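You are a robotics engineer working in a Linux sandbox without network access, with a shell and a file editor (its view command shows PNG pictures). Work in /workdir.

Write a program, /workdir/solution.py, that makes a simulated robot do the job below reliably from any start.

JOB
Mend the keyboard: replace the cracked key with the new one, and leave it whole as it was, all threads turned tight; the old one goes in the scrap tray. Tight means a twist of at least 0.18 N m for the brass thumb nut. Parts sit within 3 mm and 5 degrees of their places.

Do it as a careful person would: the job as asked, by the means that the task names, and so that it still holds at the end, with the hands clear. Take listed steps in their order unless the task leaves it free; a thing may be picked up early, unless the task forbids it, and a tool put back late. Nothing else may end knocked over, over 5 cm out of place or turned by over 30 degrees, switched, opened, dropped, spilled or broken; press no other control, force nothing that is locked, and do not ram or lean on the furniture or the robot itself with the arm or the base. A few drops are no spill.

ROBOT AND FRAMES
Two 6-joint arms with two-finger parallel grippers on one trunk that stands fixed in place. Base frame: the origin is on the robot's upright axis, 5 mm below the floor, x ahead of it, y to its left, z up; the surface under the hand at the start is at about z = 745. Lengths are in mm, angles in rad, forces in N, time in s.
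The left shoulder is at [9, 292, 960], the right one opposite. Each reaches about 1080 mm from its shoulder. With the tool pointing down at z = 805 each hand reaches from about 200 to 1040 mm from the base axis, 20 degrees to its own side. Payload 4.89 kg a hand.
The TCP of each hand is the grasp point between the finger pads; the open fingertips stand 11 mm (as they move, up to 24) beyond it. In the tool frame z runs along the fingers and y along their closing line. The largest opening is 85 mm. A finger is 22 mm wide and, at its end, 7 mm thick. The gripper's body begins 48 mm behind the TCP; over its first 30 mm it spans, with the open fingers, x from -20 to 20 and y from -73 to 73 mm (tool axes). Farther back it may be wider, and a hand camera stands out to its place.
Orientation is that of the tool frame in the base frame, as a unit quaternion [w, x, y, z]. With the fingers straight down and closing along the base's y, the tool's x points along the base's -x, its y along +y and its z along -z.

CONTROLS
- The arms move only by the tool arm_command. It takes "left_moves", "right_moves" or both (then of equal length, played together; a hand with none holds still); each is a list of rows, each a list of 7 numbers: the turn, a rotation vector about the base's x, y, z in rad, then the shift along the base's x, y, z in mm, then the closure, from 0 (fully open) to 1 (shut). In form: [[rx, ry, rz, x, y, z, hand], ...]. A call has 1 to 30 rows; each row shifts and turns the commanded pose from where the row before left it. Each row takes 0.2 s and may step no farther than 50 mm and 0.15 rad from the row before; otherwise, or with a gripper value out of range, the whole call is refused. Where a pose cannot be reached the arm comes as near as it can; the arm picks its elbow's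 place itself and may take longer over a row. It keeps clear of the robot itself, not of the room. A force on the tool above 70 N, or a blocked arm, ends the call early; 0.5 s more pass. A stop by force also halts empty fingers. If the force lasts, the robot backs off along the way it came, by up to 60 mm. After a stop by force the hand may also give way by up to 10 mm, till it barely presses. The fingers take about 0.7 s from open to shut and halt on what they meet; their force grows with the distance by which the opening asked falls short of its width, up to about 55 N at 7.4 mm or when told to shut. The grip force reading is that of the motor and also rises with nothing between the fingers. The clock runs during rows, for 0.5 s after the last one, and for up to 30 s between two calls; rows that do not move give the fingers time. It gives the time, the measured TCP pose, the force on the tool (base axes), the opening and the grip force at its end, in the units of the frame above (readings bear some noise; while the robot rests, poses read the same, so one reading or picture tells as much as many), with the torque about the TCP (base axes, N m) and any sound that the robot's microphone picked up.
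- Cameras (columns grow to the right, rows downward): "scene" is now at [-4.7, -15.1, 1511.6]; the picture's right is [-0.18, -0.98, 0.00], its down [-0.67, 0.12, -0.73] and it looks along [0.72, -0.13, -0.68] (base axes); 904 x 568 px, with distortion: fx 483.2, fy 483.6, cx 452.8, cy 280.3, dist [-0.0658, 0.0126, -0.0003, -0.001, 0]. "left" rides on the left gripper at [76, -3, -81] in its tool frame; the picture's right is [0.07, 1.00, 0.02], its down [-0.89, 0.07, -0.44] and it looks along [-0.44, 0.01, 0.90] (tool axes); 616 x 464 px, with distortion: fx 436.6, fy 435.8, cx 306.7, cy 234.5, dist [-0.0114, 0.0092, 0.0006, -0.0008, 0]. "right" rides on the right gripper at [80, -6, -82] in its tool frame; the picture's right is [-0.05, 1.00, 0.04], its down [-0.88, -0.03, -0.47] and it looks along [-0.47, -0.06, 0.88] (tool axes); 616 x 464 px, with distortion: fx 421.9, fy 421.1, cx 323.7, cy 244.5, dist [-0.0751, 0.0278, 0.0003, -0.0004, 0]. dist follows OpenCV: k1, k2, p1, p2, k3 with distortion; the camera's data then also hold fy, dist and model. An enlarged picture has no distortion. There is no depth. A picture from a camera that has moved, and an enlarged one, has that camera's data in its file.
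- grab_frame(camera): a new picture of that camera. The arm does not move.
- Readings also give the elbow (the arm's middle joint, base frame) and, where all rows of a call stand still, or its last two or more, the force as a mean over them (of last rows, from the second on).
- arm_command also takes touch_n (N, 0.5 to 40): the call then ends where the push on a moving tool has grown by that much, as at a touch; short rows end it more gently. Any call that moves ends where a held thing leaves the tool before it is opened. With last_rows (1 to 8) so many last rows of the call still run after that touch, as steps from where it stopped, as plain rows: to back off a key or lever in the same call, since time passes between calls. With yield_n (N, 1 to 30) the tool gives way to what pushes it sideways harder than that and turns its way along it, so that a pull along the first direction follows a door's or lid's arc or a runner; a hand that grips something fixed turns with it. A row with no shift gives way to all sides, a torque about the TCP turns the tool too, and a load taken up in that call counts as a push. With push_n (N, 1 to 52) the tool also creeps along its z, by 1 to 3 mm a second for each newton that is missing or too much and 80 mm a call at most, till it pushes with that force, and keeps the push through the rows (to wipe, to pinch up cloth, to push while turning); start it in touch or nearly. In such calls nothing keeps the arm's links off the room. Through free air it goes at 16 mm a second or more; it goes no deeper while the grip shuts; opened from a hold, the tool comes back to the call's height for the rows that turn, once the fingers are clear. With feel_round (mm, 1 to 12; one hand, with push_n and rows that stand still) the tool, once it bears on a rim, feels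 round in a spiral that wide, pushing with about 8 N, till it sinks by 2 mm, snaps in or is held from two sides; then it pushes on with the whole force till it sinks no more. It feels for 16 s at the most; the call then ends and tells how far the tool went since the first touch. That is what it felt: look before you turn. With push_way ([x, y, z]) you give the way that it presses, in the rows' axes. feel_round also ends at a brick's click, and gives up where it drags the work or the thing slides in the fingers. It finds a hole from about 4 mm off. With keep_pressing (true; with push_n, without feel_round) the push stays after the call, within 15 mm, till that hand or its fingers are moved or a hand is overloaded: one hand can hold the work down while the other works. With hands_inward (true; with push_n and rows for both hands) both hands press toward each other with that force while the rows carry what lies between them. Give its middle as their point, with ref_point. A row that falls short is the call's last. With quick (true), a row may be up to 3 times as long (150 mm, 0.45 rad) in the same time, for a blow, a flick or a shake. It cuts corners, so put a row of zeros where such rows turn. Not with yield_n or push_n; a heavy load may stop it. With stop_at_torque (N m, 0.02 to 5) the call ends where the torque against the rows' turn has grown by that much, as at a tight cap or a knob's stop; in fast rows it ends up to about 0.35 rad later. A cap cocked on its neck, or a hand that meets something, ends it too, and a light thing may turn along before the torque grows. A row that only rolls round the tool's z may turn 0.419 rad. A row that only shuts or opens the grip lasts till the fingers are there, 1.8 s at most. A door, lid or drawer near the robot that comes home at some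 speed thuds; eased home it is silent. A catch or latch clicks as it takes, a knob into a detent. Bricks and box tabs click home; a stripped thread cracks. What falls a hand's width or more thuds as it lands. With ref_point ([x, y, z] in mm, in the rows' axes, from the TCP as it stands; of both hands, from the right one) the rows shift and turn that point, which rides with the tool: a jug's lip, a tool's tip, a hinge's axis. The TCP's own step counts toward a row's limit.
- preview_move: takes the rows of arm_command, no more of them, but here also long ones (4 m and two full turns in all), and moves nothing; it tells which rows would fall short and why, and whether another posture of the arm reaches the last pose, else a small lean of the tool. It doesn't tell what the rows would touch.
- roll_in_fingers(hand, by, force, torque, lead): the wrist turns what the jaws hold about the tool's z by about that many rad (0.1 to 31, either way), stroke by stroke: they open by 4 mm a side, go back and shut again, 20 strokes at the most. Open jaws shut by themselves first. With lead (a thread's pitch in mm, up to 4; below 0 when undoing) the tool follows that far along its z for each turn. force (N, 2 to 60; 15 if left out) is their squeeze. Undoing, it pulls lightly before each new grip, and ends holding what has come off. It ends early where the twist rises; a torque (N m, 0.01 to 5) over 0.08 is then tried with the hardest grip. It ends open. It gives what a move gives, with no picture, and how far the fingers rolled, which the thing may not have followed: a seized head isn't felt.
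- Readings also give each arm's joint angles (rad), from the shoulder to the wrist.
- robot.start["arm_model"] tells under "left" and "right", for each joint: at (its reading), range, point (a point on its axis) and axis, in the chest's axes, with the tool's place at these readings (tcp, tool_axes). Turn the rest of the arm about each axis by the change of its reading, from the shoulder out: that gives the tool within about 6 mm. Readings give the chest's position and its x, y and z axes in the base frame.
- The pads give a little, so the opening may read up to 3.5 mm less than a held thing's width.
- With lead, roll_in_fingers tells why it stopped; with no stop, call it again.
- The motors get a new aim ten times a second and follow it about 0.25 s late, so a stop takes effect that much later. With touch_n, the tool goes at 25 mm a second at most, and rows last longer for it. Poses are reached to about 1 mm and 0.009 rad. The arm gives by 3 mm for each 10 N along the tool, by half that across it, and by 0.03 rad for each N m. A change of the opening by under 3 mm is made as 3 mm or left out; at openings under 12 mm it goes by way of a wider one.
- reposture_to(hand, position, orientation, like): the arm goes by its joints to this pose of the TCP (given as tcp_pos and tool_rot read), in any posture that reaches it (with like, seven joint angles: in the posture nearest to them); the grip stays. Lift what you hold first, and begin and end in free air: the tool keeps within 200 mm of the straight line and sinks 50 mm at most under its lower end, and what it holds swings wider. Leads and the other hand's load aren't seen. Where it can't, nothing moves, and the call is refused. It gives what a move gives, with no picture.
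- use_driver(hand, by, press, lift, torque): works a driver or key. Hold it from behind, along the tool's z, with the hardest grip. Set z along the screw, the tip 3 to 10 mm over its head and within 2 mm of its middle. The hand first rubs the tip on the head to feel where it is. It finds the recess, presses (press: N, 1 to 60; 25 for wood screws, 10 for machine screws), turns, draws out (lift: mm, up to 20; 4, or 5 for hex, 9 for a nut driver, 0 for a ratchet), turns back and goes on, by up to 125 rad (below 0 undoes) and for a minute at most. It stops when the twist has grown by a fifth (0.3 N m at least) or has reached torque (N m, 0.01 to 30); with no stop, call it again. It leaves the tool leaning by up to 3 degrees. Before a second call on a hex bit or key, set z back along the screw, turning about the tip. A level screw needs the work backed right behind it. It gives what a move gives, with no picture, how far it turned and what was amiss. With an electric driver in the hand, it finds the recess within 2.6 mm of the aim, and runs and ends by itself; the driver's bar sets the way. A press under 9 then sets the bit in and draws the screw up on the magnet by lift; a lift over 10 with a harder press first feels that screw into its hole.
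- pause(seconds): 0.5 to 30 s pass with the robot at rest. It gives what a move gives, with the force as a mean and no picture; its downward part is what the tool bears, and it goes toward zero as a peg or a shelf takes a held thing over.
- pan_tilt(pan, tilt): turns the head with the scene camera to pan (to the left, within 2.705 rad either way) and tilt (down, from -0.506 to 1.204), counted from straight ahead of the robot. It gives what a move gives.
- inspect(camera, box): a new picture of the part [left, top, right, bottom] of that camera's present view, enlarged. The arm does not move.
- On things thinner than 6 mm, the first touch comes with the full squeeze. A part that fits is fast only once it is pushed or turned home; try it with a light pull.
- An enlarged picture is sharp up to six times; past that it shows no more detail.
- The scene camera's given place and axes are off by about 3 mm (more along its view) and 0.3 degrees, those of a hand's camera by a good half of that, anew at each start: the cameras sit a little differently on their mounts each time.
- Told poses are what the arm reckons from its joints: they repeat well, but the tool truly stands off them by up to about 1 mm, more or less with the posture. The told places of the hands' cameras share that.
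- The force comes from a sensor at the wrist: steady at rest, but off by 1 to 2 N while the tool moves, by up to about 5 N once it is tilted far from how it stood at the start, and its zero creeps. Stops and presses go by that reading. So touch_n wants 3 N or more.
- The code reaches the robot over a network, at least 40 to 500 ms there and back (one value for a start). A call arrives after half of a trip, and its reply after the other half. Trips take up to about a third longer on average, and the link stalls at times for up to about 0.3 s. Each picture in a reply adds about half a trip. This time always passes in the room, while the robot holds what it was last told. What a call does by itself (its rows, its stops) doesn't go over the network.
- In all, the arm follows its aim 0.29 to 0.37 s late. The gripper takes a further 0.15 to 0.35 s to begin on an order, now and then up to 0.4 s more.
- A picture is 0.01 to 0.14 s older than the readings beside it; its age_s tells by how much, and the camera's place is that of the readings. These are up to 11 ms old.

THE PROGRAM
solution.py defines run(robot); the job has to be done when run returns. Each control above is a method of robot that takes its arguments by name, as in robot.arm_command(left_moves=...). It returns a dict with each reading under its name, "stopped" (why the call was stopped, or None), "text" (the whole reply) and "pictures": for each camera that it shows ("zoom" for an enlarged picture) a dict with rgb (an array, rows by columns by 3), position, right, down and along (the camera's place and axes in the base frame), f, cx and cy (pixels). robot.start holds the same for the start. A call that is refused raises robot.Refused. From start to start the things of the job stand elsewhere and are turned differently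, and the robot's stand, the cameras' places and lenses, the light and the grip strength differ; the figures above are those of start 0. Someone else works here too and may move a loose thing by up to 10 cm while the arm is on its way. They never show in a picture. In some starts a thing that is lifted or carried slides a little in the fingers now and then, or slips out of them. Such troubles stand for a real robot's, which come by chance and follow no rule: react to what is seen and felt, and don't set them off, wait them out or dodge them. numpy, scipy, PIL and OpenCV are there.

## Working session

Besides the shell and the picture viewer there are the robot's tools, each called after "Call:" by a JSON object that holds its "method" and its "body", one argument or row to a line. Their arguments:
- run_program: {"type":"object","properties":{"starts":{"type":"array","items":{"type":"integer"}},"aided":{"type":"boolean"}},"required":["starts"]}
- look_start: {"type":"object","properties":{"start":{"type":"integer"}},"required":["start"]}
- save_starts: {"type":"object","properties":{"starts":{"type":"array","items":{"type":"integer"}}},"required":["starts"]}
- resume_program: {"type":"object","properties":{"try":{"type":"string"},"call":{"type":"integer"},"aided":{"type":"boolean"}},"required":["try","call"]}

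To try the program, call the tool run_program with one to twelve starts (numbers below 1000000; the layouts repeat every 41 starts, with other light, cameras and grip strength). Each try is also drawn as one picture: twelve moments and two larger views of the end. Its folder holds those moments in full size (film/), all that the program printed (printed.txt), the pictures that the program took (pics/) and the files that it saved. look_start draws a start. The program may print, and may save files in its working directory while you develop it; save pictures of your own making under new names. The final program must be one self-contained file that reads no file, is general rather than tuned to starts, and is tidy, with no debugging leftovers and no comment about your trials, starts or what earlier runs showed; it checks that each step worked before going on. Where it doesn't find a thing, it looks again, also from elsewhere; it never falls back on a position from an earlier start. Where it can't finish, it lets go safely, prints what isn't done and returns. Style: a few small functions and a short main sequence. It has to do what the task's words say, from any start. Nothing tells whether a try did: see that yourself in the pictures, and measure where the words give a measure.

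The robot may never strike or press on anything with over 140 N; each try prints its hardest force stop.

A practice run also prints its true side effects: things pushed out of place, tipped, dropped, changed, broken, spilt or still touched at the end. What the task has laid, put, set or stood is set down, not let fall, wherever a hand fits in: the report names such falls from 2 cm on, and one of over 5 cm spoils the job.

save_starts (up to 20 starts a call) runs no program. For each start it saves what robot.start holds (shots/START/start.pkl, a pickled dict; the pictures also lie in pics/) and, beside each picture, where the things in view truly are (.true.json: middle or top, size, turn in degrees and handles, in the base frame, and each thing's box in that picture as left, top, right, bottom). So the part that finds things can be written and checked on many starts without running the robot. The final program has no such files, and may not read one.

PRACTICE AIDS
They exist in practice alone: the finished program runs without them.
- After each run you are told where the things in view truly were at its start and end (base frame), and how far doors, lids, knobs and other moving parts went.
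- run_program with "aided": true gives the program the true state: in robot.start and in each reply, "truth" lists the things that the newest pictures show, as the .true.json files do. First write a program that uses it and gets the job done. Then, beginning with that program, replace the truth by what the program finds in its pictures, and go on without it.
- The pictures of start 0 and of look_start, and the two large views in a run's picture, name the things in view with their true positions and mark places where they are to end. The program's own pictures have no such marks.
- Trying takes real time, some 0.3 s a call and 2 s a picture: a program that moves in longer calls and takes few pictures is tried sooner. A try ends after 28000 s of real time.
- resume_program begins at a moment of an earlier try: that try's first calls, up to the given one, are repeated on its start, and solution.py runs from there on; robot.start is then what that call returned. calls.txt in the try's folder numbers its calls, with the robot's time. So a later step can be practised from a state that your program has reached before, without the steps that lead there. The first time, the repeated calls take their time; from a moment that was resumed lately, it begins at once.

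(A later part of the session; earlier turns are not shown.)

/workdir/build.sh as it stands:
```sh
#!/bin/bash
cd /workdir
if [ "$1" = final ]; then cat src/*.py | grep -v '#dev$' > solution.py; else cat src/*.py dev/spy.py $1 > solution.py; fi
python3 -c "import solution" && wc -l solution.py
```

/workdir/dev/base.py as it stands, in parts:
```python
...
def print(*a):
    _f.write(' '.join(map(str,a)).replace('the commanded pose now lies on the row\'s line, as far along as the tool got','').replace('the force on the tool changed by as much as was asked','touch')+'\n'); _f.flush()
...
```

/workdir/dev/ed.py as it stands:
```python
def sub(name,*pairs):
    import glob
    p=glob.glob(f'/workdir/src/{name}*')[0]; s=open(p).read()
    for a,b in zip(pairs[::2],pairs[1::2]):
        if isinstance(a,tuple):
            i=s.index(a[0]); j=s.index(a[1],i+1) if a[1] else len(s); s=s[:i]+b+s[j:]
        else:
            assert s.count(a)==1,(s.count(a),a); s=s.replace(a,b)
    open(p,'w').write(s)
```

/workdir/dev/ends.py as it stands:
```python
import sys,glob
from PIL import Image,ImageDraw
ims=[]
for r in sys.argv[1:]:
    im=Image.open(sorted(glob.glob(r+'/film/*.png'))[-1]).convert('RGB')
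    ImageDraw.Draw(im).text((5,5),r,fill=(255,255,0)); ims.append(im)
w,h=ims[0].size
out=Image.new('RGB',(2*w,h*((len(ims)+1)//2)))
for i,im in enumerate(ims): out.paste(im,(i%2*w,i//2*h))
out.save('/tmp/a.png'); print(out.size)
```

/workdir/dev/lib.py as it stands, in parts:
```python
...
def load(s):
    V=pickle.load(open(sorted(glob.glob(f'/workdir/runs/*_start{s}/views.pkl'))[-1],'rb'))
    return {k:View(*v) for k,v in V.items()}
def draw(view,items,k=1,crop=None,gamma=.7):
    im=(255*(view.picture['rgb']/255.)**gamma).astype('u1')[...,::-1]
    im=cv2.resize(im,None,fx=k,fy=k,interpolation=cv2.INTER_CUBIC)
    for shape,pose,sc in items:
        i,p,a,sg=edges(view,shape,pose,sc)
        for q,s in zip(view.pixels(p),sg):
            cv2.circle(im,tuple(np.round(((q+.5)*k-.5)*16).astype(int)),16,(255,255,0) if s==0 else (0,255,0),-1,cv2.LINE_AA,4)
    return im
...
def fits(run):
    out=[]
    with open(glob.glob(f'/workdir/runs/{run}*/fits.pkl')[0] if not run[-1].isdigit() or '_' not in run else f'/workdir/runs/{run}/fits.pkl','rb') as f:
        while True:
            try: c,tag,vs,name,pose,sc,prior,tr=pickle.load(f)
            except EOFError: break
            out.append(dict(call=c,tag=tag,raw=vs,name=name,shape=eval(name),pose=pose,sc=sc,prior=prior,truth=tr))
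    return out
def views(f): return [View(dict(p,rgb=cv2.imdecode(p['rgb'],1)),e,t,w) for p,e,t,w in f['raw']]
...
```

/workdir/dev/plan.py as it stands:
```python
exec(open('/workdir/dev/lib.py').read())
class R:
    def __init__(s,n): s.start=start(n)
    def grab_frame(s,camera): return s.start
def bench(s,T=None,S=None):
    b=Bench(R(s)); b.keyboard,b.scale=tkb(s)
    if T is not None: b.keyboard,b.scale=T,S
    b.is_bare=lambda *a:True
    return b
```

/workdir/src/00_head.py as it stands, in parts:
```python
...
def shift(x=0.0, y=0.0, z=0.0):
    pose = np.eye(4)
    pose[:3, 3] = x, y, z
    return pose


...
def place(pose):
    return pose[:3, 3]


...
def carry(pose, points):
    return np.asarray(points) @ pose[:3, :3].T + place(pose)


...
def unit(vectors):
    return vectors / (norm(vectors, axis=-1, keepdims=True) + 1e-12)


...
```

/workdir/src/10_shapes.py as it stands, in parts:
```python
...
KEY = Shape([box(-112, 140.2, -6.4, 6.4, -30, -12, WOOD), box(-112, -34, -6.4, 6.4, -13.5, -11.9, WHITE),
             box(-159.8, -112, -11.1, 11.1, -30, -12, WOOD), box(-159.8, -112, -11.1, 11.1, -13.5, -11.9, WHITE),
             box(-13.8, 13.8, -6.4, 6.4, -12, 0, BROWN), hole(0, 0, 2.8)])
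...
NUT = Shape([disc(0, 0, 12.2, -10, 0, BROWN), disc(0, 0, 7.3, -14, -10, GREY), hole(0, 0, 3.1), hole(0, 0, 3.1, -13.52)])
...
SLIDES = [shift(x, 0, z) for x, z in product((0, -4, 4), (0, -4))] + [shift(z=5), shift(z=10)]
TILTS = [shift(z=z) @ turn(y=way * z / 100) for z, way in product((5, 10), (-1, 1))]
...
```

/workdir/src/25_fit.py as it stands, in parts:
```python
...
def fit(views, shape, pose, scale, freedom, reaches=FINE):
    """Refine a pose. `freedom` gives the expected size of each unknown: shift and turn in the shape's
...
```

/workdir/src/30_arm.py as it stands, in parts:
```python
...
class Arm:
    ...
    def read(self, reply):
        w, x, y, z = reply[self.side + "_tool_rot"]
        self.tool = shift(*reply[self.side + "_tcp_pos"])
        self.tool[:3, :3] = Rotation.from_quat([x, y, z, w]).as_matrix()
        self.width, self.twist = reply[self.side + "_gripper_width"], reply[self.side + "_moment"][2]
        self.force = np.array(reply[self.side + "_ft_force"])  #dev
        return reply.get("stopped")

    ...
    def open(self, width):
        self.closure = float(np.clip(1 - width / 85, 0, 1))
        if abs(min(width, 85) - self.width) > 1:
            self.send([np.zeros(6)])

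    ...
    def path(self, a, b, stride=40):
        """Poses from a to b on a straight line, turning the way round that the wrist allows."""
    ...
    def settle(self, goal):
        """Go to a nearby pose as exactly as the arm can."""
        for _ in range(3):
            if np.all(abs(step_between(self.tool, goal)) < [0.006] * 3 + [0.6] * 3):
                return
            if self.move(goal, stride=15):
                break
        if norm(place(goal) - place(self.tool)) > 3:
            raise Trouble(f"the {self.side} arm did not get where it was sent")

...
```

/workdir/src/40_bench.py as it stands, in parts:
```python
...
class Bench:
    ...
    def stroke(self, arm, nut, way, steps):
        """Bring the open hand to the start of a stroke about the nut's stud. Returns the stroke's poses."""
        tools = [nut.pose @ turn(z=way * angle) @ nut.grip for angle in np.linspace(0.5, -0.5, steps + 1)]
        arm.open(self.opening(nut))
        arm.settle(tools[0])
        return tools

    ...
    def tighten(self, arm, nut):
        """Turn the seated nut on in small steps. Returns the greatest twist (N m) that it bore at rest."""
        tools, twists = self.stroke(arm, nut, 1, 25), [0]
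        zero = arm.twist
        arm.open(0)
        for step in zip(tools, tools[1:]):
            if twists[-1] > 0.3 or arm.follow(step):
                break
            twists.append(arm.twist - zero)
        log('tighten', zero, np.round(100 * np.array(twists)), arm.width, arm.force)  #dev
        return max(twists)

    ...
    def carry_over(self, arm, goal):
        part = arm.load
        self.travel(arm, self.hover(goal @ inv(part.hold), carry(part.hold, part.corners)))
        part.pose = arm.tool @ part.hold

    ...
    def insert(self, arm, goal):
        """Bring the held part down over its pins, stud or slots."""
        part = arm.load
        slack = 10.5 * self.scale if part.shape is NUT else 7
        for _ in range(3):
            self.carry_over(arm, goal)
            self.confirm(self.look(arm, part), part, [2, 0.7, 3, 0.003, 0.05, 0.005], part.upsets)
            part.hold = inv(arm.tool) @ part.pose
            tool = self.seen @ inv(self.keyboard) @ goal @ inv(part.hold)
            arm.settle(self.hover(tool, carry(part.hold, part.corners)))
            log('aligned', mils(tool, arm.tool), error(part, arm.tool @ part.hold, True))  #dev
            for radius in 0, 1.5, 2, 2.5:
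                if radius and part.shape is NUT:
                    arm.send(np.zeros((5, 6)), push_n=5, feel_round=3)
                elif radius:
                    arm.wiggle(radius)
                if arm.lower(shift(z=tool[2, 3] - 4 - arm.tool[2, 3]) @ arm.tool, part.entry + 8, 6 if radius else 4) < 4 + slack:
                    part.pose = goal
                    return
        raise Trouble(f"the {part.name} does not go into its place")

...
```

View /tmp/a.png

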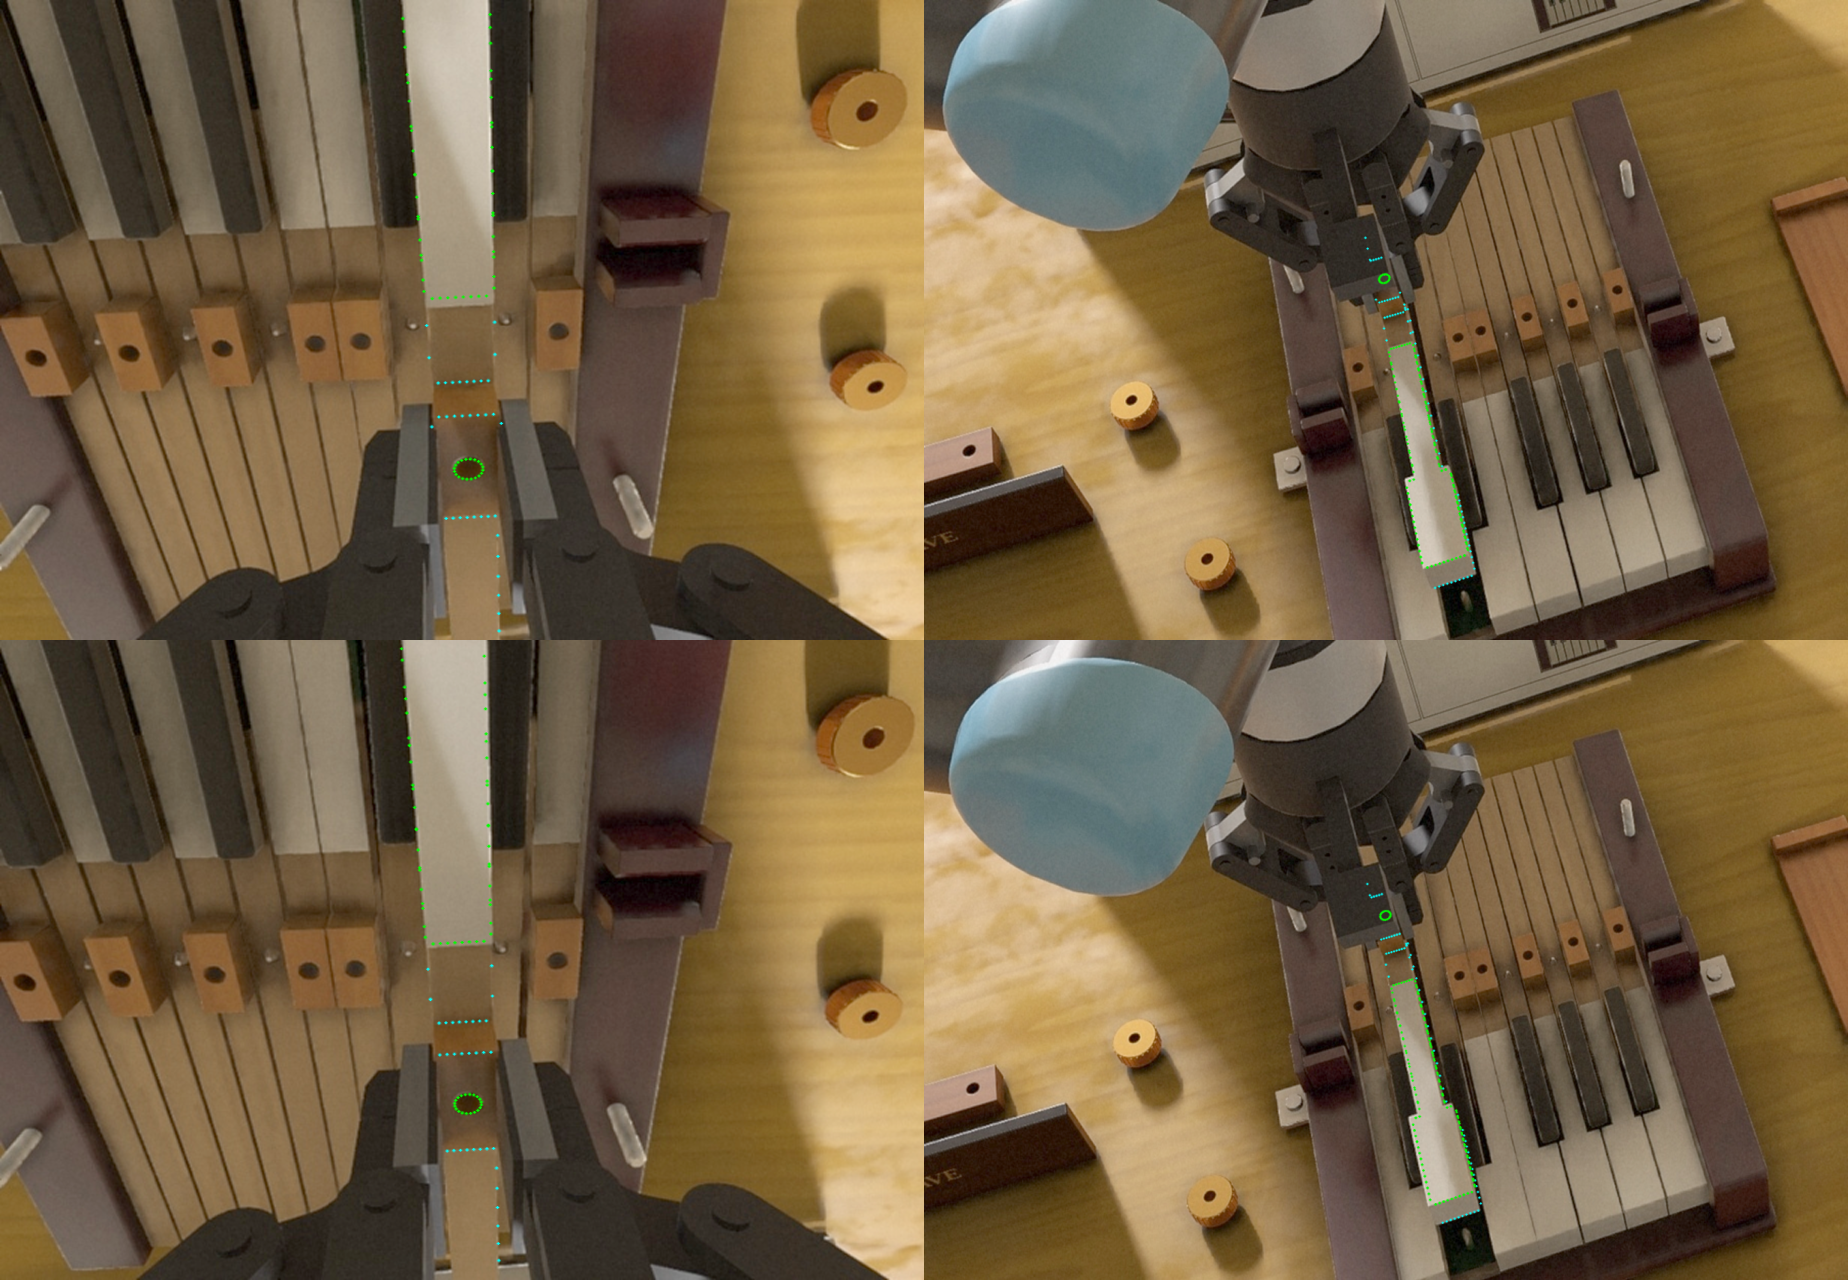

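```bash
cd /workdir && nproc && ls runs | sed 's/_start.*//' | uniq -c | tr '\n' ' ' && cat > dev/inhand.py <<'E'
exec(open('/workdir/dev/lib.py').read())
from multiprocessing import Pool
import os
NAMES={'KEY':'new','RAIL':'stop','BOARD':'name','NUT':'thumb'}
def held(run):
    out=[]
    try: F=fits(run)
    except Exception as e: return out
    last=None
    for f in F:
        if f['tag']!='conf' or f['name'] not in NAMES or not f['truth'] or len(f['raw'])<2: continue
        p,e,t,w=f['raw'][0]
        W={'KEY':12.8,'RAIL':24,'BOARD':8,'NUT':24}[f['name']]*f['sc']
        if t is None or abs(w-W)>2.5 or abs(place(inv(f['prior'])@t)[2])>25: continue
        c=carry(f['pose'],f['sc']*f['shape'].corners.mean(0))
        ts=[x for x in f['truth'] if NAMES[f['name']] in x['name']]
        if not ts: continue
        x=min(ts,key=lambda x:norm(c-x['centre']))
        if norm(c-x['centre'])>25: continue
        out.append(dict(run=run,call=f['call'],name=f['name'],raw=f['raw'],prior=f['prior'],pose=f['pose'],sc=f['sc'],true=np.array(x['centre']),tilt=x['tilt']))
    return out
if __name__=='__main__':
    runs=[r for r in sorted(os.listdir('/workdir/runs')) if r[:3]>='015' and os.path.exists(f'/workdir/runs/{r}/fits.pkl')]
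    with Pool(4) as p: A=sum(p.map(held,runs),[])
    pickle.dump(A,open('/tmp/held.pkl','wb')); print(len(runs),len(A))
E
time python3 dev/inhand.py
```

```text
2
      1 002       1 003       1 004       1 005       1 006       1 007       6 008       1 009       1 010       3 011       1 012       1 013       3 014       8 015       1 016       1 017       1 018       8 019       1 020       3 021       8 022       2 023       1 024       1 025       1 026       1 027       6 028       8 029       6 030       5 031       3 032       5 033       1 034       8 035      10 036      10 037       3 039       1 040       1 041       1 042       1 043       8 044 89 350
real	0m2.005s
user	0m1.464s
sys	0m1.457s
```

```bash
cd /workdir && cat > /tmp/q.py <<'E'
exec(open('/workdir/dev/lib.py').read())
A=pickle.load(open('/tmp/held.pkl','rb'))
np.set_printoptions(precision=1)
def err(a,pose):
    sh=eval(a['name']); return (carry(pose,a['sc']*sh.corners.mean(0))-a['true'])@a['prior'][:3,:3]
prev=None
for a in A:
    a['first']=not(prev and prev['run']==a['run'] and prev['name']==a['name'] and a['call']-prev['call']<20); prev=a
for name in ('KEY','RAIL','BOARD','NUT'):
    B=[a for a in A if a['name']==name and a['first']]
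    P=np.array([err(a,a['prior']) for a in B]); Q=np.array([err(a,a['pose']) for a in B])
    print(name,len(B),'prior med',np.median(P,0),'p90',np.percentile(abs(P),90,axis=0),'max',abs(P).max(0),'| fit med',np.median(Q,0),'p90',np.percentile(abs(Q),90,axis=0),'max',abs(Q).max(0))
    for a,p,q in zip(B,P,Q):
        if abs(p[:2]).max()>2.3 or abs(q[:2]).max()>2.3 or abs(p[2])>4:
            d=[unit(carry(inv(a['prior']),place(r[1]))) for r in a['raw']]
            print('   ',a['run'],a['call'],p,q,'ang %.0f'%np.degrees(np.arccos(d[0]@d[1])),a['tilt'])
print([(a['run'],a['call'],a['name']) for a in A if not a['first']])
E
python3 /tmp/q.py
```

```text
KEY 68 prior med [-0.6  0.1  0.6] p90 [2.1 0.7 2.5] max [2.7 1.4 6.9] | fit med [-1.   0.1 -0.1] p90 [2.2 0.7 1.6] max [4.4 1.4 4.2]
    019_start0 144 [-1.   0.2  0. ] [-3.  -0.2 -1.6] ang 19 0
    022_start5 165 [ 0.1 -0.2  6.9] [-0.1 -0.3  1.6] ang 5 6
    028_start7 193 [ 2.6  0.5 -1.4] [-0.9  0.6 -0.1] ang 23 1
    035_start302 148 [-2.6 -0.4  0.9] [-1.3 -0.2 -0.1] ang 89 1
    036_start418 198 [-2.7 -0.4 -2.2] [-2.1 -0.7 -0. ] ang 82 0
    044_start500 209 [-2.7  0.4 -1.5] [-1.   0.6  1.1] ang 85 1
    044_start504 155 [-0.6 -0.5 -0.2] [-4.  -0.5  3.8] ang 2 1
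    044_start504 214 [0.  0.2 0.3] [-3.7  0.1  3.2] ang 3 1
    044_start504 271 [-0.4  0.3  0.4] [-3.7 -0.   4.2] ang 2 0
    044_start504 325 [-0.5  0.4  0.4] [-4.4  0.3  3.8] ang 2 0
    044_start504 382 [-1.4 -0.6  2.6] [-4.3 -0.5  3.9] ang 3 1
RAIL 65 prior med [-0.6  0.2 -0.3] p90 [3.3 0.6 3.1] max [5.9 1.1 3.7] | fit med [-0.1  0.1  0.1] p90 [1.3 0.7 1.4] max [1.9 1.5 2.5]
    019_start1 198 [-2.4 -0.9 -1.2] [ 0.7 -1.5 -0.5] ang 47 1
    022_start11 164 [-3.   0.1 -2.1] [-0.3 -0.   1. ] ang 45 0
    028_start7 210 [-2.3  0.5  1.2] [-0.3  0.7  0.9] ang 52 0
    029_start43 237 [-4.7 -0.2 -0.4] [0.4 0.1 0.2] ang 57 180
    029_start49 256 [-2.9  0.3 -3.1] [0.5 0.  0.6] ang 45 0
    031_start53 209 [-2.5  0.8  0.7] [-0.1  1.5  2.5] ang 57 0
    034_start21 184 [-2.8  0.2 -1.8] [-0.2  0.5  1.9] ang 49 0
    035_start21 166 [-3.1  0.1 -2.3] [-0.9 -0.   1.3] ang 49 0
    035_start62 191 [-5.9  0.1 -3.5] [-1.5  0.3  0.6] ang 44 0
    036_start300 170 [-4.3  0.7 -2.1] [-0.7  0.5 -0.2] ang 54 1
    036_start418 215 [-3.9 -0.2 -3.7] [-0.2  0.2  0.7] ang 42 0
    036_start420 170 [-3.7 -0.3 -2.5] [ 0.6 -0.8  0.2] ang 45 1
    044_start500 228 [-2.7  0.2 -2.3] [ 0.6  0.2 -0.1] ang 45 0
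    044_start501 194 [-4.1 -0.1 -1.1] [ 0.5 -0.1  0.8] ang 58 1
    044_start503 166 [-3.5 -0.5 -2.3] [-0.4 -1.  -0.1] ang 44 0
BOARD 71 prior med [-0.8 -0.  -0.7] p90 [3.3 0.7 3.9] max [6.  0.8 6.6] | fit med [0.1 0.1 0. ] p90 [1.6 1.  2. ] max [ 5.5  2.1 24.5]
    015_start1 46 [-5.6 -0.5 -1.9] [-5.5 -0.4  0.2] ang 42 0
    015_start3 47 [ 0.1 -0.4  1.1] [-2.4 -0.4 -0.2] ang 40 0
    019_start1 262 [-2.7 -0.3 -0.3] [ 0.4 -0.6 -0.3] ang 50 1
    019_start4 279 [2.4 0.  0.2] [ 0.3 -0.4 -0.1] ang 53 0
    019_start9 281 [3.2 0.7 0.6] [-0.6  0.1 -0.5] ang 64 1
    022_start10 255 [-3.4  0.3 -4.7] [-0.   0.6  0.9] ang 46 0
    029_start43 299 [-3.6 -0.1 -0.7] [0.8 0.4 1. ] ang 57 0
    029_start46 360 [-4.5  0.4 -2.5] [-3.2  0.5  0. ] ang 53 1
    034_start21 250 [-2.4 -0.3 -1.2] [-0.3  0.2  2.4] ang 48 0
    035_start21 232 [-3.3  0.7  3.4] [-0.8  1.   2.4] ang 48 1
    035_start300 230 [-0.   0.6 -2.1] [ 2.4  0.3 -6.1] ang 62 0
    035_start301 251 [ 2.7  0.2 -0.3] [ 0.5  0.4 -2.2] ang 40 0
    035_start302 251 [2.4 0.5 1.8] [ 0.3  0.1 -0.8] ang 58 0
    035_start62 257 [-6.  -0.2 -3.8] [-2.  -0.4 -0.3] ang 42 1
    035_start65 245 [-3.5 -0.2 -5.3] [-0.5 -0.3 -0.6] ang 45 1
    036_start300 232 [-3.2  0.7  2.8] [ 0.4  1.1 -0.1] ang 62 1
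    036_start410 227 [-2.9 -0.3  5.1] [-2.2  0.1  0. ] ang 60 0
    036_start413 241 [0.9 0.3 4.9] [ 0.1  0.5 -0.3] ang 55 0
    036_start420 276 [-2.9 -0.3 -4.3] [ 0.3 -0.3  1.1] ang 44 0
    039_start31 345 [ 2.3 -0.3 -1.1] [ 1.6 -1.4  0. ] ang 56 1
    039_start34 301 [-0.2  0.5  6.6] [ 0.3  0.4 -0.6] ang 69 0
    044_start500 325 [-2.8  0.7  0.4] [0.3 0.6 2.1] ang 43 0
    044_start501 288 [-2.3  0.1 -1.9] [0.4 0.3 1. ] ang 64 0
    044_start503 262 [-3.6  0.3 -2.9] [-0.3 -0.1  0.2] ang 43 1
NUT 127 prior med [-0.  -0.  -0.1] p90 [0.9 1.7 2.8] max [1.7 2.5 7.6] | fit med [-0.1 -0.1  0.4] p90 [0.9 1.1 1.7] max [2.8 1.6 2.9]
    015_start3 68 [0.3 0.4 4.3] [0.1 0.7 1.3] ang 28 1
    015_start9 94 [-0.4  0.7  4.2] [-0.3 -0.3 -1.4] ang 18 0
    019_start7 234 [-1.7  0.1 -3.6] [-2.8  0.5 -2.5] ang 49 0
    022_start6 189 [-1.   2.4 -1.7] [-1.3  1.6 -0.2] ang 13 0
    031_start53 258 [-0.5  0.4  7.6] [-0.7 -0.2  2.9] ang 8 3
    031_start53 280 [ 0.3 -0.5  5.4] [ 0.  -0.3  1.5] ang 5 0
    035_start21 185 [ 0.3 -2.5  0.9] [ 0.  -1.1  2.6] ang 19 1
    036_start420 202 [ 0.7 -2.3 -1.7] [ 0.3 -1.3  1.1] ang 19 0
    036_start420 252 [ 0.7 -1.7 -4.7] [ 0.5 -1.5  0.9] ang 8 2
[('015_start1', 49, 'BOARD'), ('015_start1', 52, 'BOARD'), ('015_start1', 55, 'BOARD'), ('015_start1', 58, 'BOARD'), ('015_start1', 61, 'BOARD'), ('022_start5', 221, 'NUT'), ('028_start18', 304, 'NUT'), ('029_start46', 321, 'BOARD'), ('029_start46', 339, 'BOARD'), ('035_start300', 244, 'BOARD'), ('044_start504', 170, 'KEY'), ('044_start504', 185, 'KEY'), ('044_start504', 228, 'KEY'), ('044_start504', 242, 'KEY'), ('044_start504', 286, 'KEY'), ('044_start504', 300, 'KEY'), ('044_start504', 339, 'KEY'), ('044_start504', 353, 'KEY'), ('044_start504', 396, 'KEY')]
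```

```bash
cd /workdir && cat > /tmp/q2.py <<'E'
exec(open('/workdir/dev/lib.py').read())
from multiprocessing import Pool
A=pickle.load(open('/tmp/held.pkl','rb'))
def work(a):
    cv2.setNumThreads(1)
    V=views(a); sh=eval(a['name'])
    return [fit(V,sh,a['prior']@u,a['sc'],[2, 0.7, 3, 0.003, 0.05, 0.005]) for u in (SLIDES if sh is NUT else SLIDES+TILTS)]
if __name__=='__main__':
    with Pool(2) as p: R=p.map(work,A)
    pickle.dump(R,open('/tmp/heldfits.pkl','wb'))
E
time OMP_NUM_THREADS=1 python3 /tmp/q2.py
cat > /tmp/q3.py <<'E'
exec(open('/workdir/dev/lib.py').read())
A=pickle.load(open('/tmp/held.pkl','rb'));R=pickle.load(open('/tmp/heldfits.pkl','rb'))
np.set_printoptions(precision=1)
def err(a,pose):
    sh=eval(a['name']); return (carry(pose,a['sc']*sh.corners.mean(0))-a['true'])@a['prior'][:3,:3]
for a,r in zip(A,R):
    if (a['run'],a['call']) in [('044_start504',155),('044_start504',214),('044_start504',170),('044_start504',325),('019_start0',144),('035_start300',230),('029_start46',360),('019_start7',234)]:
        print(a['run'],a['call'],err(a,a['prior']),' '.join('(%.1f %.1f q%.2f)'%(*err(a,p)[[0,2]],q) for p,_,q in r))
E
python3 /tmp/q3.py
```

```text
019_start0 144 [-1.   0.2  0. ] (-3.1 -1.7 q0.68) (-3.2 -1.9 q0.68) (-3.3 -2.0 q0.67) (-3.4 -2.1 q0.67) (-2.9 -1.5 q0.68) (4.6 -3.1 q0.23) (-3.0 -1.6 q0.68) (-2.5 10.1 q0.29) (5.4 5.1 q0.33) (-3.0 -1.6 q0.68) (0.5 8.5 q0.28) (-6.1 8.9 q0.26)
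019_start7 234 [-1.7  0.1 -3.6] (-0.5 -0.1 q0.90) (-0.6 -0.2 q0.89) (-0.6 -0.2 q0.89) (-0.7 -0.3 q0.89) (0.1 0.6 q0.88) (0.9 -8.1 q0.14) (0.2 0.7 q0.91) (0.2 0.7 q0.88)
029_start46 360 [-4.5  0.4 -2.5] (-3.1 0.7 q0.48) (-3.2 0.4 q0.46) (-3.1 0.7 q0.48) (-3.2 0.5 q0.48) (-3.2 0.5 q0.48) (-0.8 -0.6 q0.60) (-3.1 0.6 q0.48) (-2.3 9.8 q0.47) (-2.5 3.2 q0.46) (-3.7 3.2 q0.45) (-2.4 3.8 q0.47) (-3.6 3.3 q0.42)
035_start300 230 [-0.   0.6 -2.1] (-0.5 -4.5 q0.32) (-0.9 -6.2 q0.31) (-1.5 -3.7 q0.27) (-0.8 -4.9 q0.30) (2.7 -3.1 q0.34) (2.4 -6.2 q0.34) (0.2 1.9 q0.24) (-0.9 8.9 q0.42) (-0.6 2.8 q0.37) (-2.3 1.6 q0.26) (-0.4 5.7 q0.32) (-1.6 6.3 q0.30)
044_start504 155 [-0.6 -0.5 -0.2] (-3.8 3.6 q0.51) (-3.6 3.3 q0.51) (-4.0 3.8 q0.51) (-13.3 2.9 q0.31) (-3.5 3.2 q0.51) (-0.5 -0.2 q0.49) (-3.9 3.8 q0.51) (1.3 8.7 q0.31) (-3.9 3.7 q0.51) (-3.9 3.8 q0.51) (-2.4 6.2 q0.28) (4.9 3.1 q0.23)
044_start504 170 [-4.1  0.1  3.3] (-4.0 3.0 q0.52) (-4.0 2.9 q0.52) (-7.1 7.4 q0.32) (-11.8 4.3 q0.24) (-3.8 2.8 q0.52) (-3.7 2.6 q0.53) (-4.2 3.2 q0.52) (0.8 9.3 q0.36) (-4.1 3.2 q0.52) (-4.2 3.2 q0.52) (0.9 9.2 q0.35) (4.0 4.2 q0.22)
044_start504 214 [0.  0.2 0.3] (-3.8 3.3 q0.53) (-3.7 3.2 q0.53) (-4.0 3.7 q0.52) (-7.8 6.1 q0.29) (-3.5 3.1 q0.53) (-3.4 2.9 q0.53) (-3.9 3.6 q0.52) (1.0 8.6 q0.32) (-3.9 3.6 q0.52) (-4.0 3.6 q0.52) (1.2 8.6 q0.33) (5.1 2.9 q0.19)
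044_start504 325 [-0.5  0.4  0.4] (-4.2 3.5 q0.50) (-4.1 3.4 q0.50) (-4.4 3.8 q0.50) (-10.6 5.5 q0.25) (-4.0 3.3 q0.50) (-3.9 3.0 q0.50) (-4.4 3.7 q0.50) (0.7 9.2 q0.33) (-4.4 3.8 q0.50) (-4.4 3.8 q0.50) (0.8 9.2 q0.33) (4.5 3.7 q0.20)
real	0m37.943s
user	1m12.019s
sys	0m0.206s
```

```bash
cd /workdir && cat > /tmp/q3.py <<'E'
exec(open('/workdir/dev/lib.py').read())
A=pickle.load(open('/tmp/held.pkl','rb'));R=pickle.load(open('/tmp/heldfits.pkl','rb'))
np.set_printoptions(precision=1)
def err(a,pose):
    sh=eval(a['name']); return (carry(pose,a['sc']*sh.corners.mean(0))-a['true'])@a['prior'][:3,:3]
rows=[]
for a,r in zip(A,R):
    if a['name']!='KEY' or (a['run'].endswith('504') and a['call'] not in (155,214,271)): continue
    d=[unit(carry(inv(a['prior']),place(x[1]))) for x in a['raw']]; ang=np.degrees(np.arccos(d[0]@d[1]))
    V=views(a); out=[err(a,a['prior'])@d[0], err(a,max(r,key=lambda f:f[2])[0])@d[0]]
    p0=max(r,key=lambda f:f[2])[0]
    for v in V: v.image=cv2.GaussianBlur(v.picture['rgb'].astype(np.float32),(0,0),0.8)/150
    out.append(err(a,fit(V,KEY,a['prior'],a['sc'],[2, 0.7, 3, 0.003, 0.05, 0.005])[0])@d[0])
    rows.append((ang,a['run'],*out))
for r in sorted(rows): print('%3.0f %-13s prior %5.1f log %5.1f lin %5.1f'%r)
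E
python3 /tmp/q3.py | paste - -
```

```text
  1 022_start12   prior  -0.3 log  -1.4 lin  -1.2	  1 036_start412  prior   3.5 log  -0.3 lin  -0.2
  2 044_start504  prior   0.2 log   4.9 lin   3.6	  2 044_start504  prior   0.5 log   5.9 lin   4.1
  3 044_start504  prior   0.2 log   5.0 lin   3.4	  5 036_start415  prior   0.3 log   0.1 lin  -1.3
  5 022_start5    prior   5.3 log   1.5 lin   2.2	  5 029_start43   prior   0.8 log  -0.3 lin   0.1
  5 031_start53   prior   1.6 log  -0.6 lin  -0.7	  6 022_start13   prior   2.0 log   0.7 lin   0.0
  6 022_start2    prior   2.5 log  -0.2 lin   0.2	  6 029_start46   prior   2.7 log   0.1 lin  -0.2
  7 036_start416  prior   0.5 log  -1.4 lin  -1.4	  7 030_start54   prior   1.2 log   0.1 lin   0.1
  9 022_start6    prior   0.6 log  -1.1 lin  -0.3	  9 039_start31   prior  -0.9 log  -1.8 lin  -1.6
 10 035_start63   prior  -0.3 log   0.9 lin   1.0	 11 035_start300  prior   3.8 log  -1.4 lin  -0.4
 11 036_start300  prior   1.1 log  -1.3 lin  -0.7	 11 044_start72   prior  -0.5 log  -1.8 lin  -1.5
 11 030_start50   prior   0.9 log  -1.7 lin  -1.6	 13 030_start57   prior  -0.2 log   0.1 lin  -1.3
 14 039_start34   prior  -0.6 log  -1.6 lin  -1.7	 14 019_start16   prior   0.2 log  -1.1 lin  -1.4
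 14 044_start501  prior   1.3 log  -0.0 lin  -3.3	 14 036_start419  prior   2.2 log  -0.9 lin  -1.0
 14 019_start9    prior   1.2 log  -1.8 lin  -1.6	 14 035_start303  prior   2.9 log   1.8 lin   1.6
 14 022_start10   prior   1.2 log  -0.5 lin  -0.4	 14 044_start68   prior  -1.2 log  -0.7 lin   2.3
 15 015_start9    prior   0.7 log  -0.3 lin  -0.3	 16 028_start18   prior   0.1 log  -0.3 lin  -0.1
 16 034_start21   prior   2.2 log   2.4 lin   2.0	 16 044_start502  prior  -1.2 log  -0.6 lin  -0.9
 16 036_start420  prior   0.8 log  -0.2 lin   0.1	 16 035_start21   prior   0.7 log   0.6 lin   1.2
 17 029_start41   prior  -0.1 log  -0.0 lin   0.5	 17 036_start410  prior   1.0 log  -1.0 lin   0.1
 17 044_start27   prior  -0.3 log  -0.7 lin  -0.6	 17 040_start27   prior  -0.6 log  -0.1 lin  -0.1
 18 031_start51   prior  -0.9 log   0.2 lin   0.9	 18 030_start51   prior   0.4 log   0.4 lin   0.2
 18 036_start413  prior   0.5 log  -0.9 lin  -0.9	 18 022_start11   prior  -1.2 log  -0.1 lin   0.3
 19 036_start417  prior  -0.1 log  -0.4 lin   0.1	 19 019_start0    prior  -0.6 log  -3.5 lin  -3.1
 19 044_start503  prior   1.7 log   1.2 lin   1.8	 20 019_start4    prior   0.2 log   0.7 lin   1.1
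 20 036_start417  prior  -2.1 log  -0.4 lin  -0.3	 20 029_start49   prior  -1.4 log   1.9 lin   1.6
 20 029_start45   prior   0.6 log  -0.9 lin  -0.6	 21 019_start3    prior  -0.3 log  -0.6 lin  -0.3
 22 035_start62   prior   1.9 log   1.6 lin   1.7	 22 028_start14   prior   0.5 log   0.0 lin   0.1
 23 028_start7    prior  -2.7 log   0.6 lin   1.1	 23 028_start19   prior   1.9 log  -0.2 lin  -0.2
 23 035_start301  prior  -1.2 log   0.3 lin   0.2	 24 029_start42   prior   2.0 log  -0.3 lin  -0.3
 25 031_start58   prior   2.0 log  -1.0 lin  -1.0	 25 019_start1    prior   0.6 log  -1.6 lin  -1.7
 82 036_start418  prior  -3.4 log  -0.5 lin  -0.6	 83 035_start65   prior  -0.9 log   0.4 lin   0.4
 83 022_start8    prior  -1.7 log   1.4 lin   1.6	 85 044_start500  prior  -2.9 log   0.2 lin   0.8
 89 035_start302  prior   2.3 log   0.7 lin   0.8	 90 028_start15   prior   1.4 log   1.0 lin   0.9
```

```bash
cd /workdir && cat > /tmp/q.py <<'E'
exec(open('/workdir/dev/lib.py').read())
F=fits('044_start504')
ims=[]
for f in F:
    if f['call'] in (214,) and f['tag']=='conf':
        print(f['sc'], [ (t['name'],t.get('size')) for t in f['truth']])
        for pose in f['prior'],f['pose']:
            h,s=views(f)
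            ims.append(draw(h,[(f['shape'],pose,f['sc'])],k=2.4)[:960,550:900])
            ims.append(draw(s,[(f['shape'],pose,f['sc'])],k=3.2)[740:1700,1350:1850])
cv2.imwrite('/tmp/a.png',np.hstack(ims))
E
python3 /tmp/q.py
```

```text
0.9436450656136743 [('c piano key', [21.0, 283.0, 28.0]), ('c sharp piano key', [12.0, 235.0, 29.0]), ('new key', [21.0, 283.0, 28.0]), ('d sharp piano key', [12.0, 235.0, 29.0]), ('e piano key', [21.0, 283.0, 28.0]), ('f piano key', [21.0, 283.0, 28.0]), ('f sharp piano key', [11.0, 235.0, 29.0]), ('g piano key', [21.0, 283.0, 28.0]), ('g sharp piano key', [11.0, 235.0, 29.0]), ('a piano key', [21.0, 283.0, 28.0]), ('a sharp piano key', [11.0, 235.0, 29.0]), ('b piano key', [21.0, 283.0, 28.0]), ('key stop rail', [212.0, 23.0, 11.0]), ('name board', [201.0, 8.0, 42.0]), ('brass thumb nut', [23.0, 23.0, 13.0]), ('brass thumb nut', [23.0, 23.0, 13.0])]
```

View /tmp/a.png

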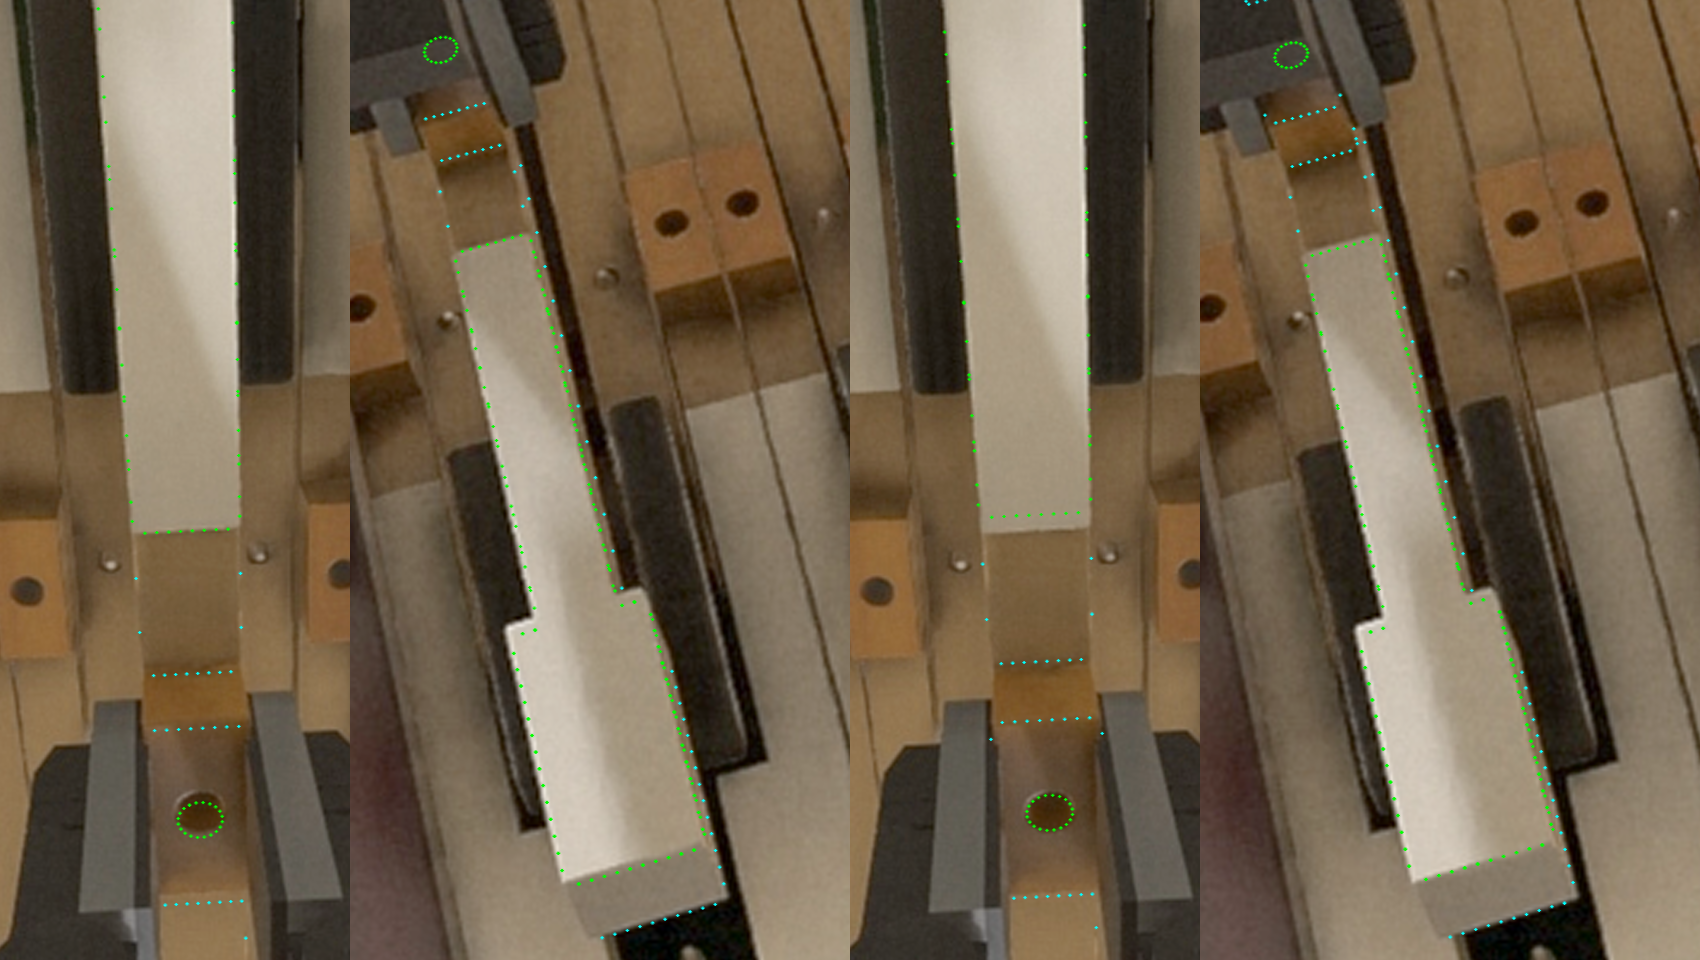

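```bash
cd /workdir && cp -r src /tmp/src_final2 && python3 - <<'E'
exec(open('dev/ed.py').read())
sub('40','''        """Bring the held part down over its pins, stud or slots."""
''','''        """Bring the held part down over its pins, stud or slots.
        The last tries aim to either side along the part, where the pictures tell least."""
''',
'''        for _ in range(3):
            self.carry_over(arm, goal)''','''        for aside in 0, 0, -3, 3:
            self.carry_over(arm, goal)''',
'tool = self.seen @ inv(self.keyboard) @ goal @ inv(part.hold)','tool = self.seen @ inv(self.keyboard) @ goal @ shift(aside) @ inv(part.hold)',
'self.stroke(arm, nut, 1, 25)','self.stroke(arm, nut, 1, 40)')
E
./build.sh && cat dev/dry.py | head -50; python3 dev/dry.py "[(s,*tkb(s),s%20) for s in (16,19,27,31,34)]"; python3 dev/ends.py runs/044_start*
```

```text
1209 solution.py
exec(open('/workdir/dev/plan.py').read())
from multiprocessing import Pool
TR=pickle.load(open('/workdir/dev/trays.pkl','rb'))
def dry(a):
    s,D,S,o=a; t0=time.process_time()
    b=bench(s,D,S); b.seen=b.keyboard; out=[]
    To,So=tkb(o)
    def rel(P): Q=inv(To)@P; Q[:3,3]*=b.scale/So; return D@Q
    def locate(p):
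        if not p.known: p.pose,p.known=rel(TR[o][p.shape is KEY]),True
    def take(arm,part,grip):
        arm.load=part; part.hold=inv(grip); st=b.stance(arm,part,grip)
        lean=norm(lean_and_yaw(grip)[0])
        out.append('%s%s%s%d%s'%(part.name[0:3],arm.side[0].upper(),'(%.2f%s)'%(lean,'v'*int(grip[2,0]<-.45)) if lean>.5 or lean>.01 and part.kind is NUT else '',b.clearance(arm,st@grip),'~'*int(abs(st[2,1])>.1)))
    def lay(arm,goal):
        p=arm.load; p.pose=goal; p.tight=True; arm.load=None; out[-1]+='/%d'%b.clearance(arm,goal@inv(p.hold))
    b.locate,b.take,b.lay,b.mount=locate,take,lay,lay
    b.find_keyboard=b.calibrate=b.let_go=b.carry_over=b.confirm=b.look=lambda *a:True
    global persist
    def persist(b,step,*parts):
        for _ in range(5):
            for p in parts: b.locate(p)
            if step(*parts): return
        raise Trouble("loop")
    try:
        for st in repair_steps(b): persist(b,*st)
        r=''
    except Trouble as t: r='!!!! '+str(t)
    return ' '.join(map(str,(s,o,place(b.at(0,-72,0)).round()[:2],'%d'%np.degrees(heading(D)),' '.join(out),r,'%ds'%(time.process_time()-t0))))
def at(x,y,deg,S=1.03): return shift(x,y,800)@turn(z=np.radians(deg))@shift(0,72*S),S
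if __name__=='__main__':
    cases=eval(sys.argv[1])
    with Pool(2) as p:
        for r in p.imap(dry,cases): print(r,flush=True)
16 16 [ 865. -151.] 81 namR23/56 thuR69/35 thuR55/43 stoR65/57 craR61/62 craL20/49 newL21~/35 newR63/55 stoR57/65 thuR35/69 thuR43/55 namR56/23  13s
19 19 [ 867. -118.] 91 namR27/33 thuR55/24 thuR47/22 stoR43/28 craR44/46 craL41/57 newR16/26 stoR28/43 thuR24/55 thuR22/47 namR33/27  10s
27 7 [837.  84.] -90 namL186/235 thuL102/228 thuL(0.30)114/191 stoL97/179 craR173/149 newR82/163 stoL179/97 thuL228/102 thuL(0.30)191/114 namL235/186  22s
31 11 [899.   1.] 95 namL(0.60)19/29 namR35/54 thuR41/1 thuL56/21 thuR14/0 stoR22/44 craR12/32 craL49/26 newL20/40 newR35/1 stoR44/22 thuR1/41 thuR0/14 thuL21/56 namR54/35 namL(0.60)29/19  26s
34 14 [ 873. -182.] 82 namR25/52 thuR69/25 thuR59/37 stoR55/50 craR56/63 craL28/38 newL25~/28 newR60/55 stoR50/55 thuR25/69 thuR37/59 namR52/25  12s
(1280, 1600)
```

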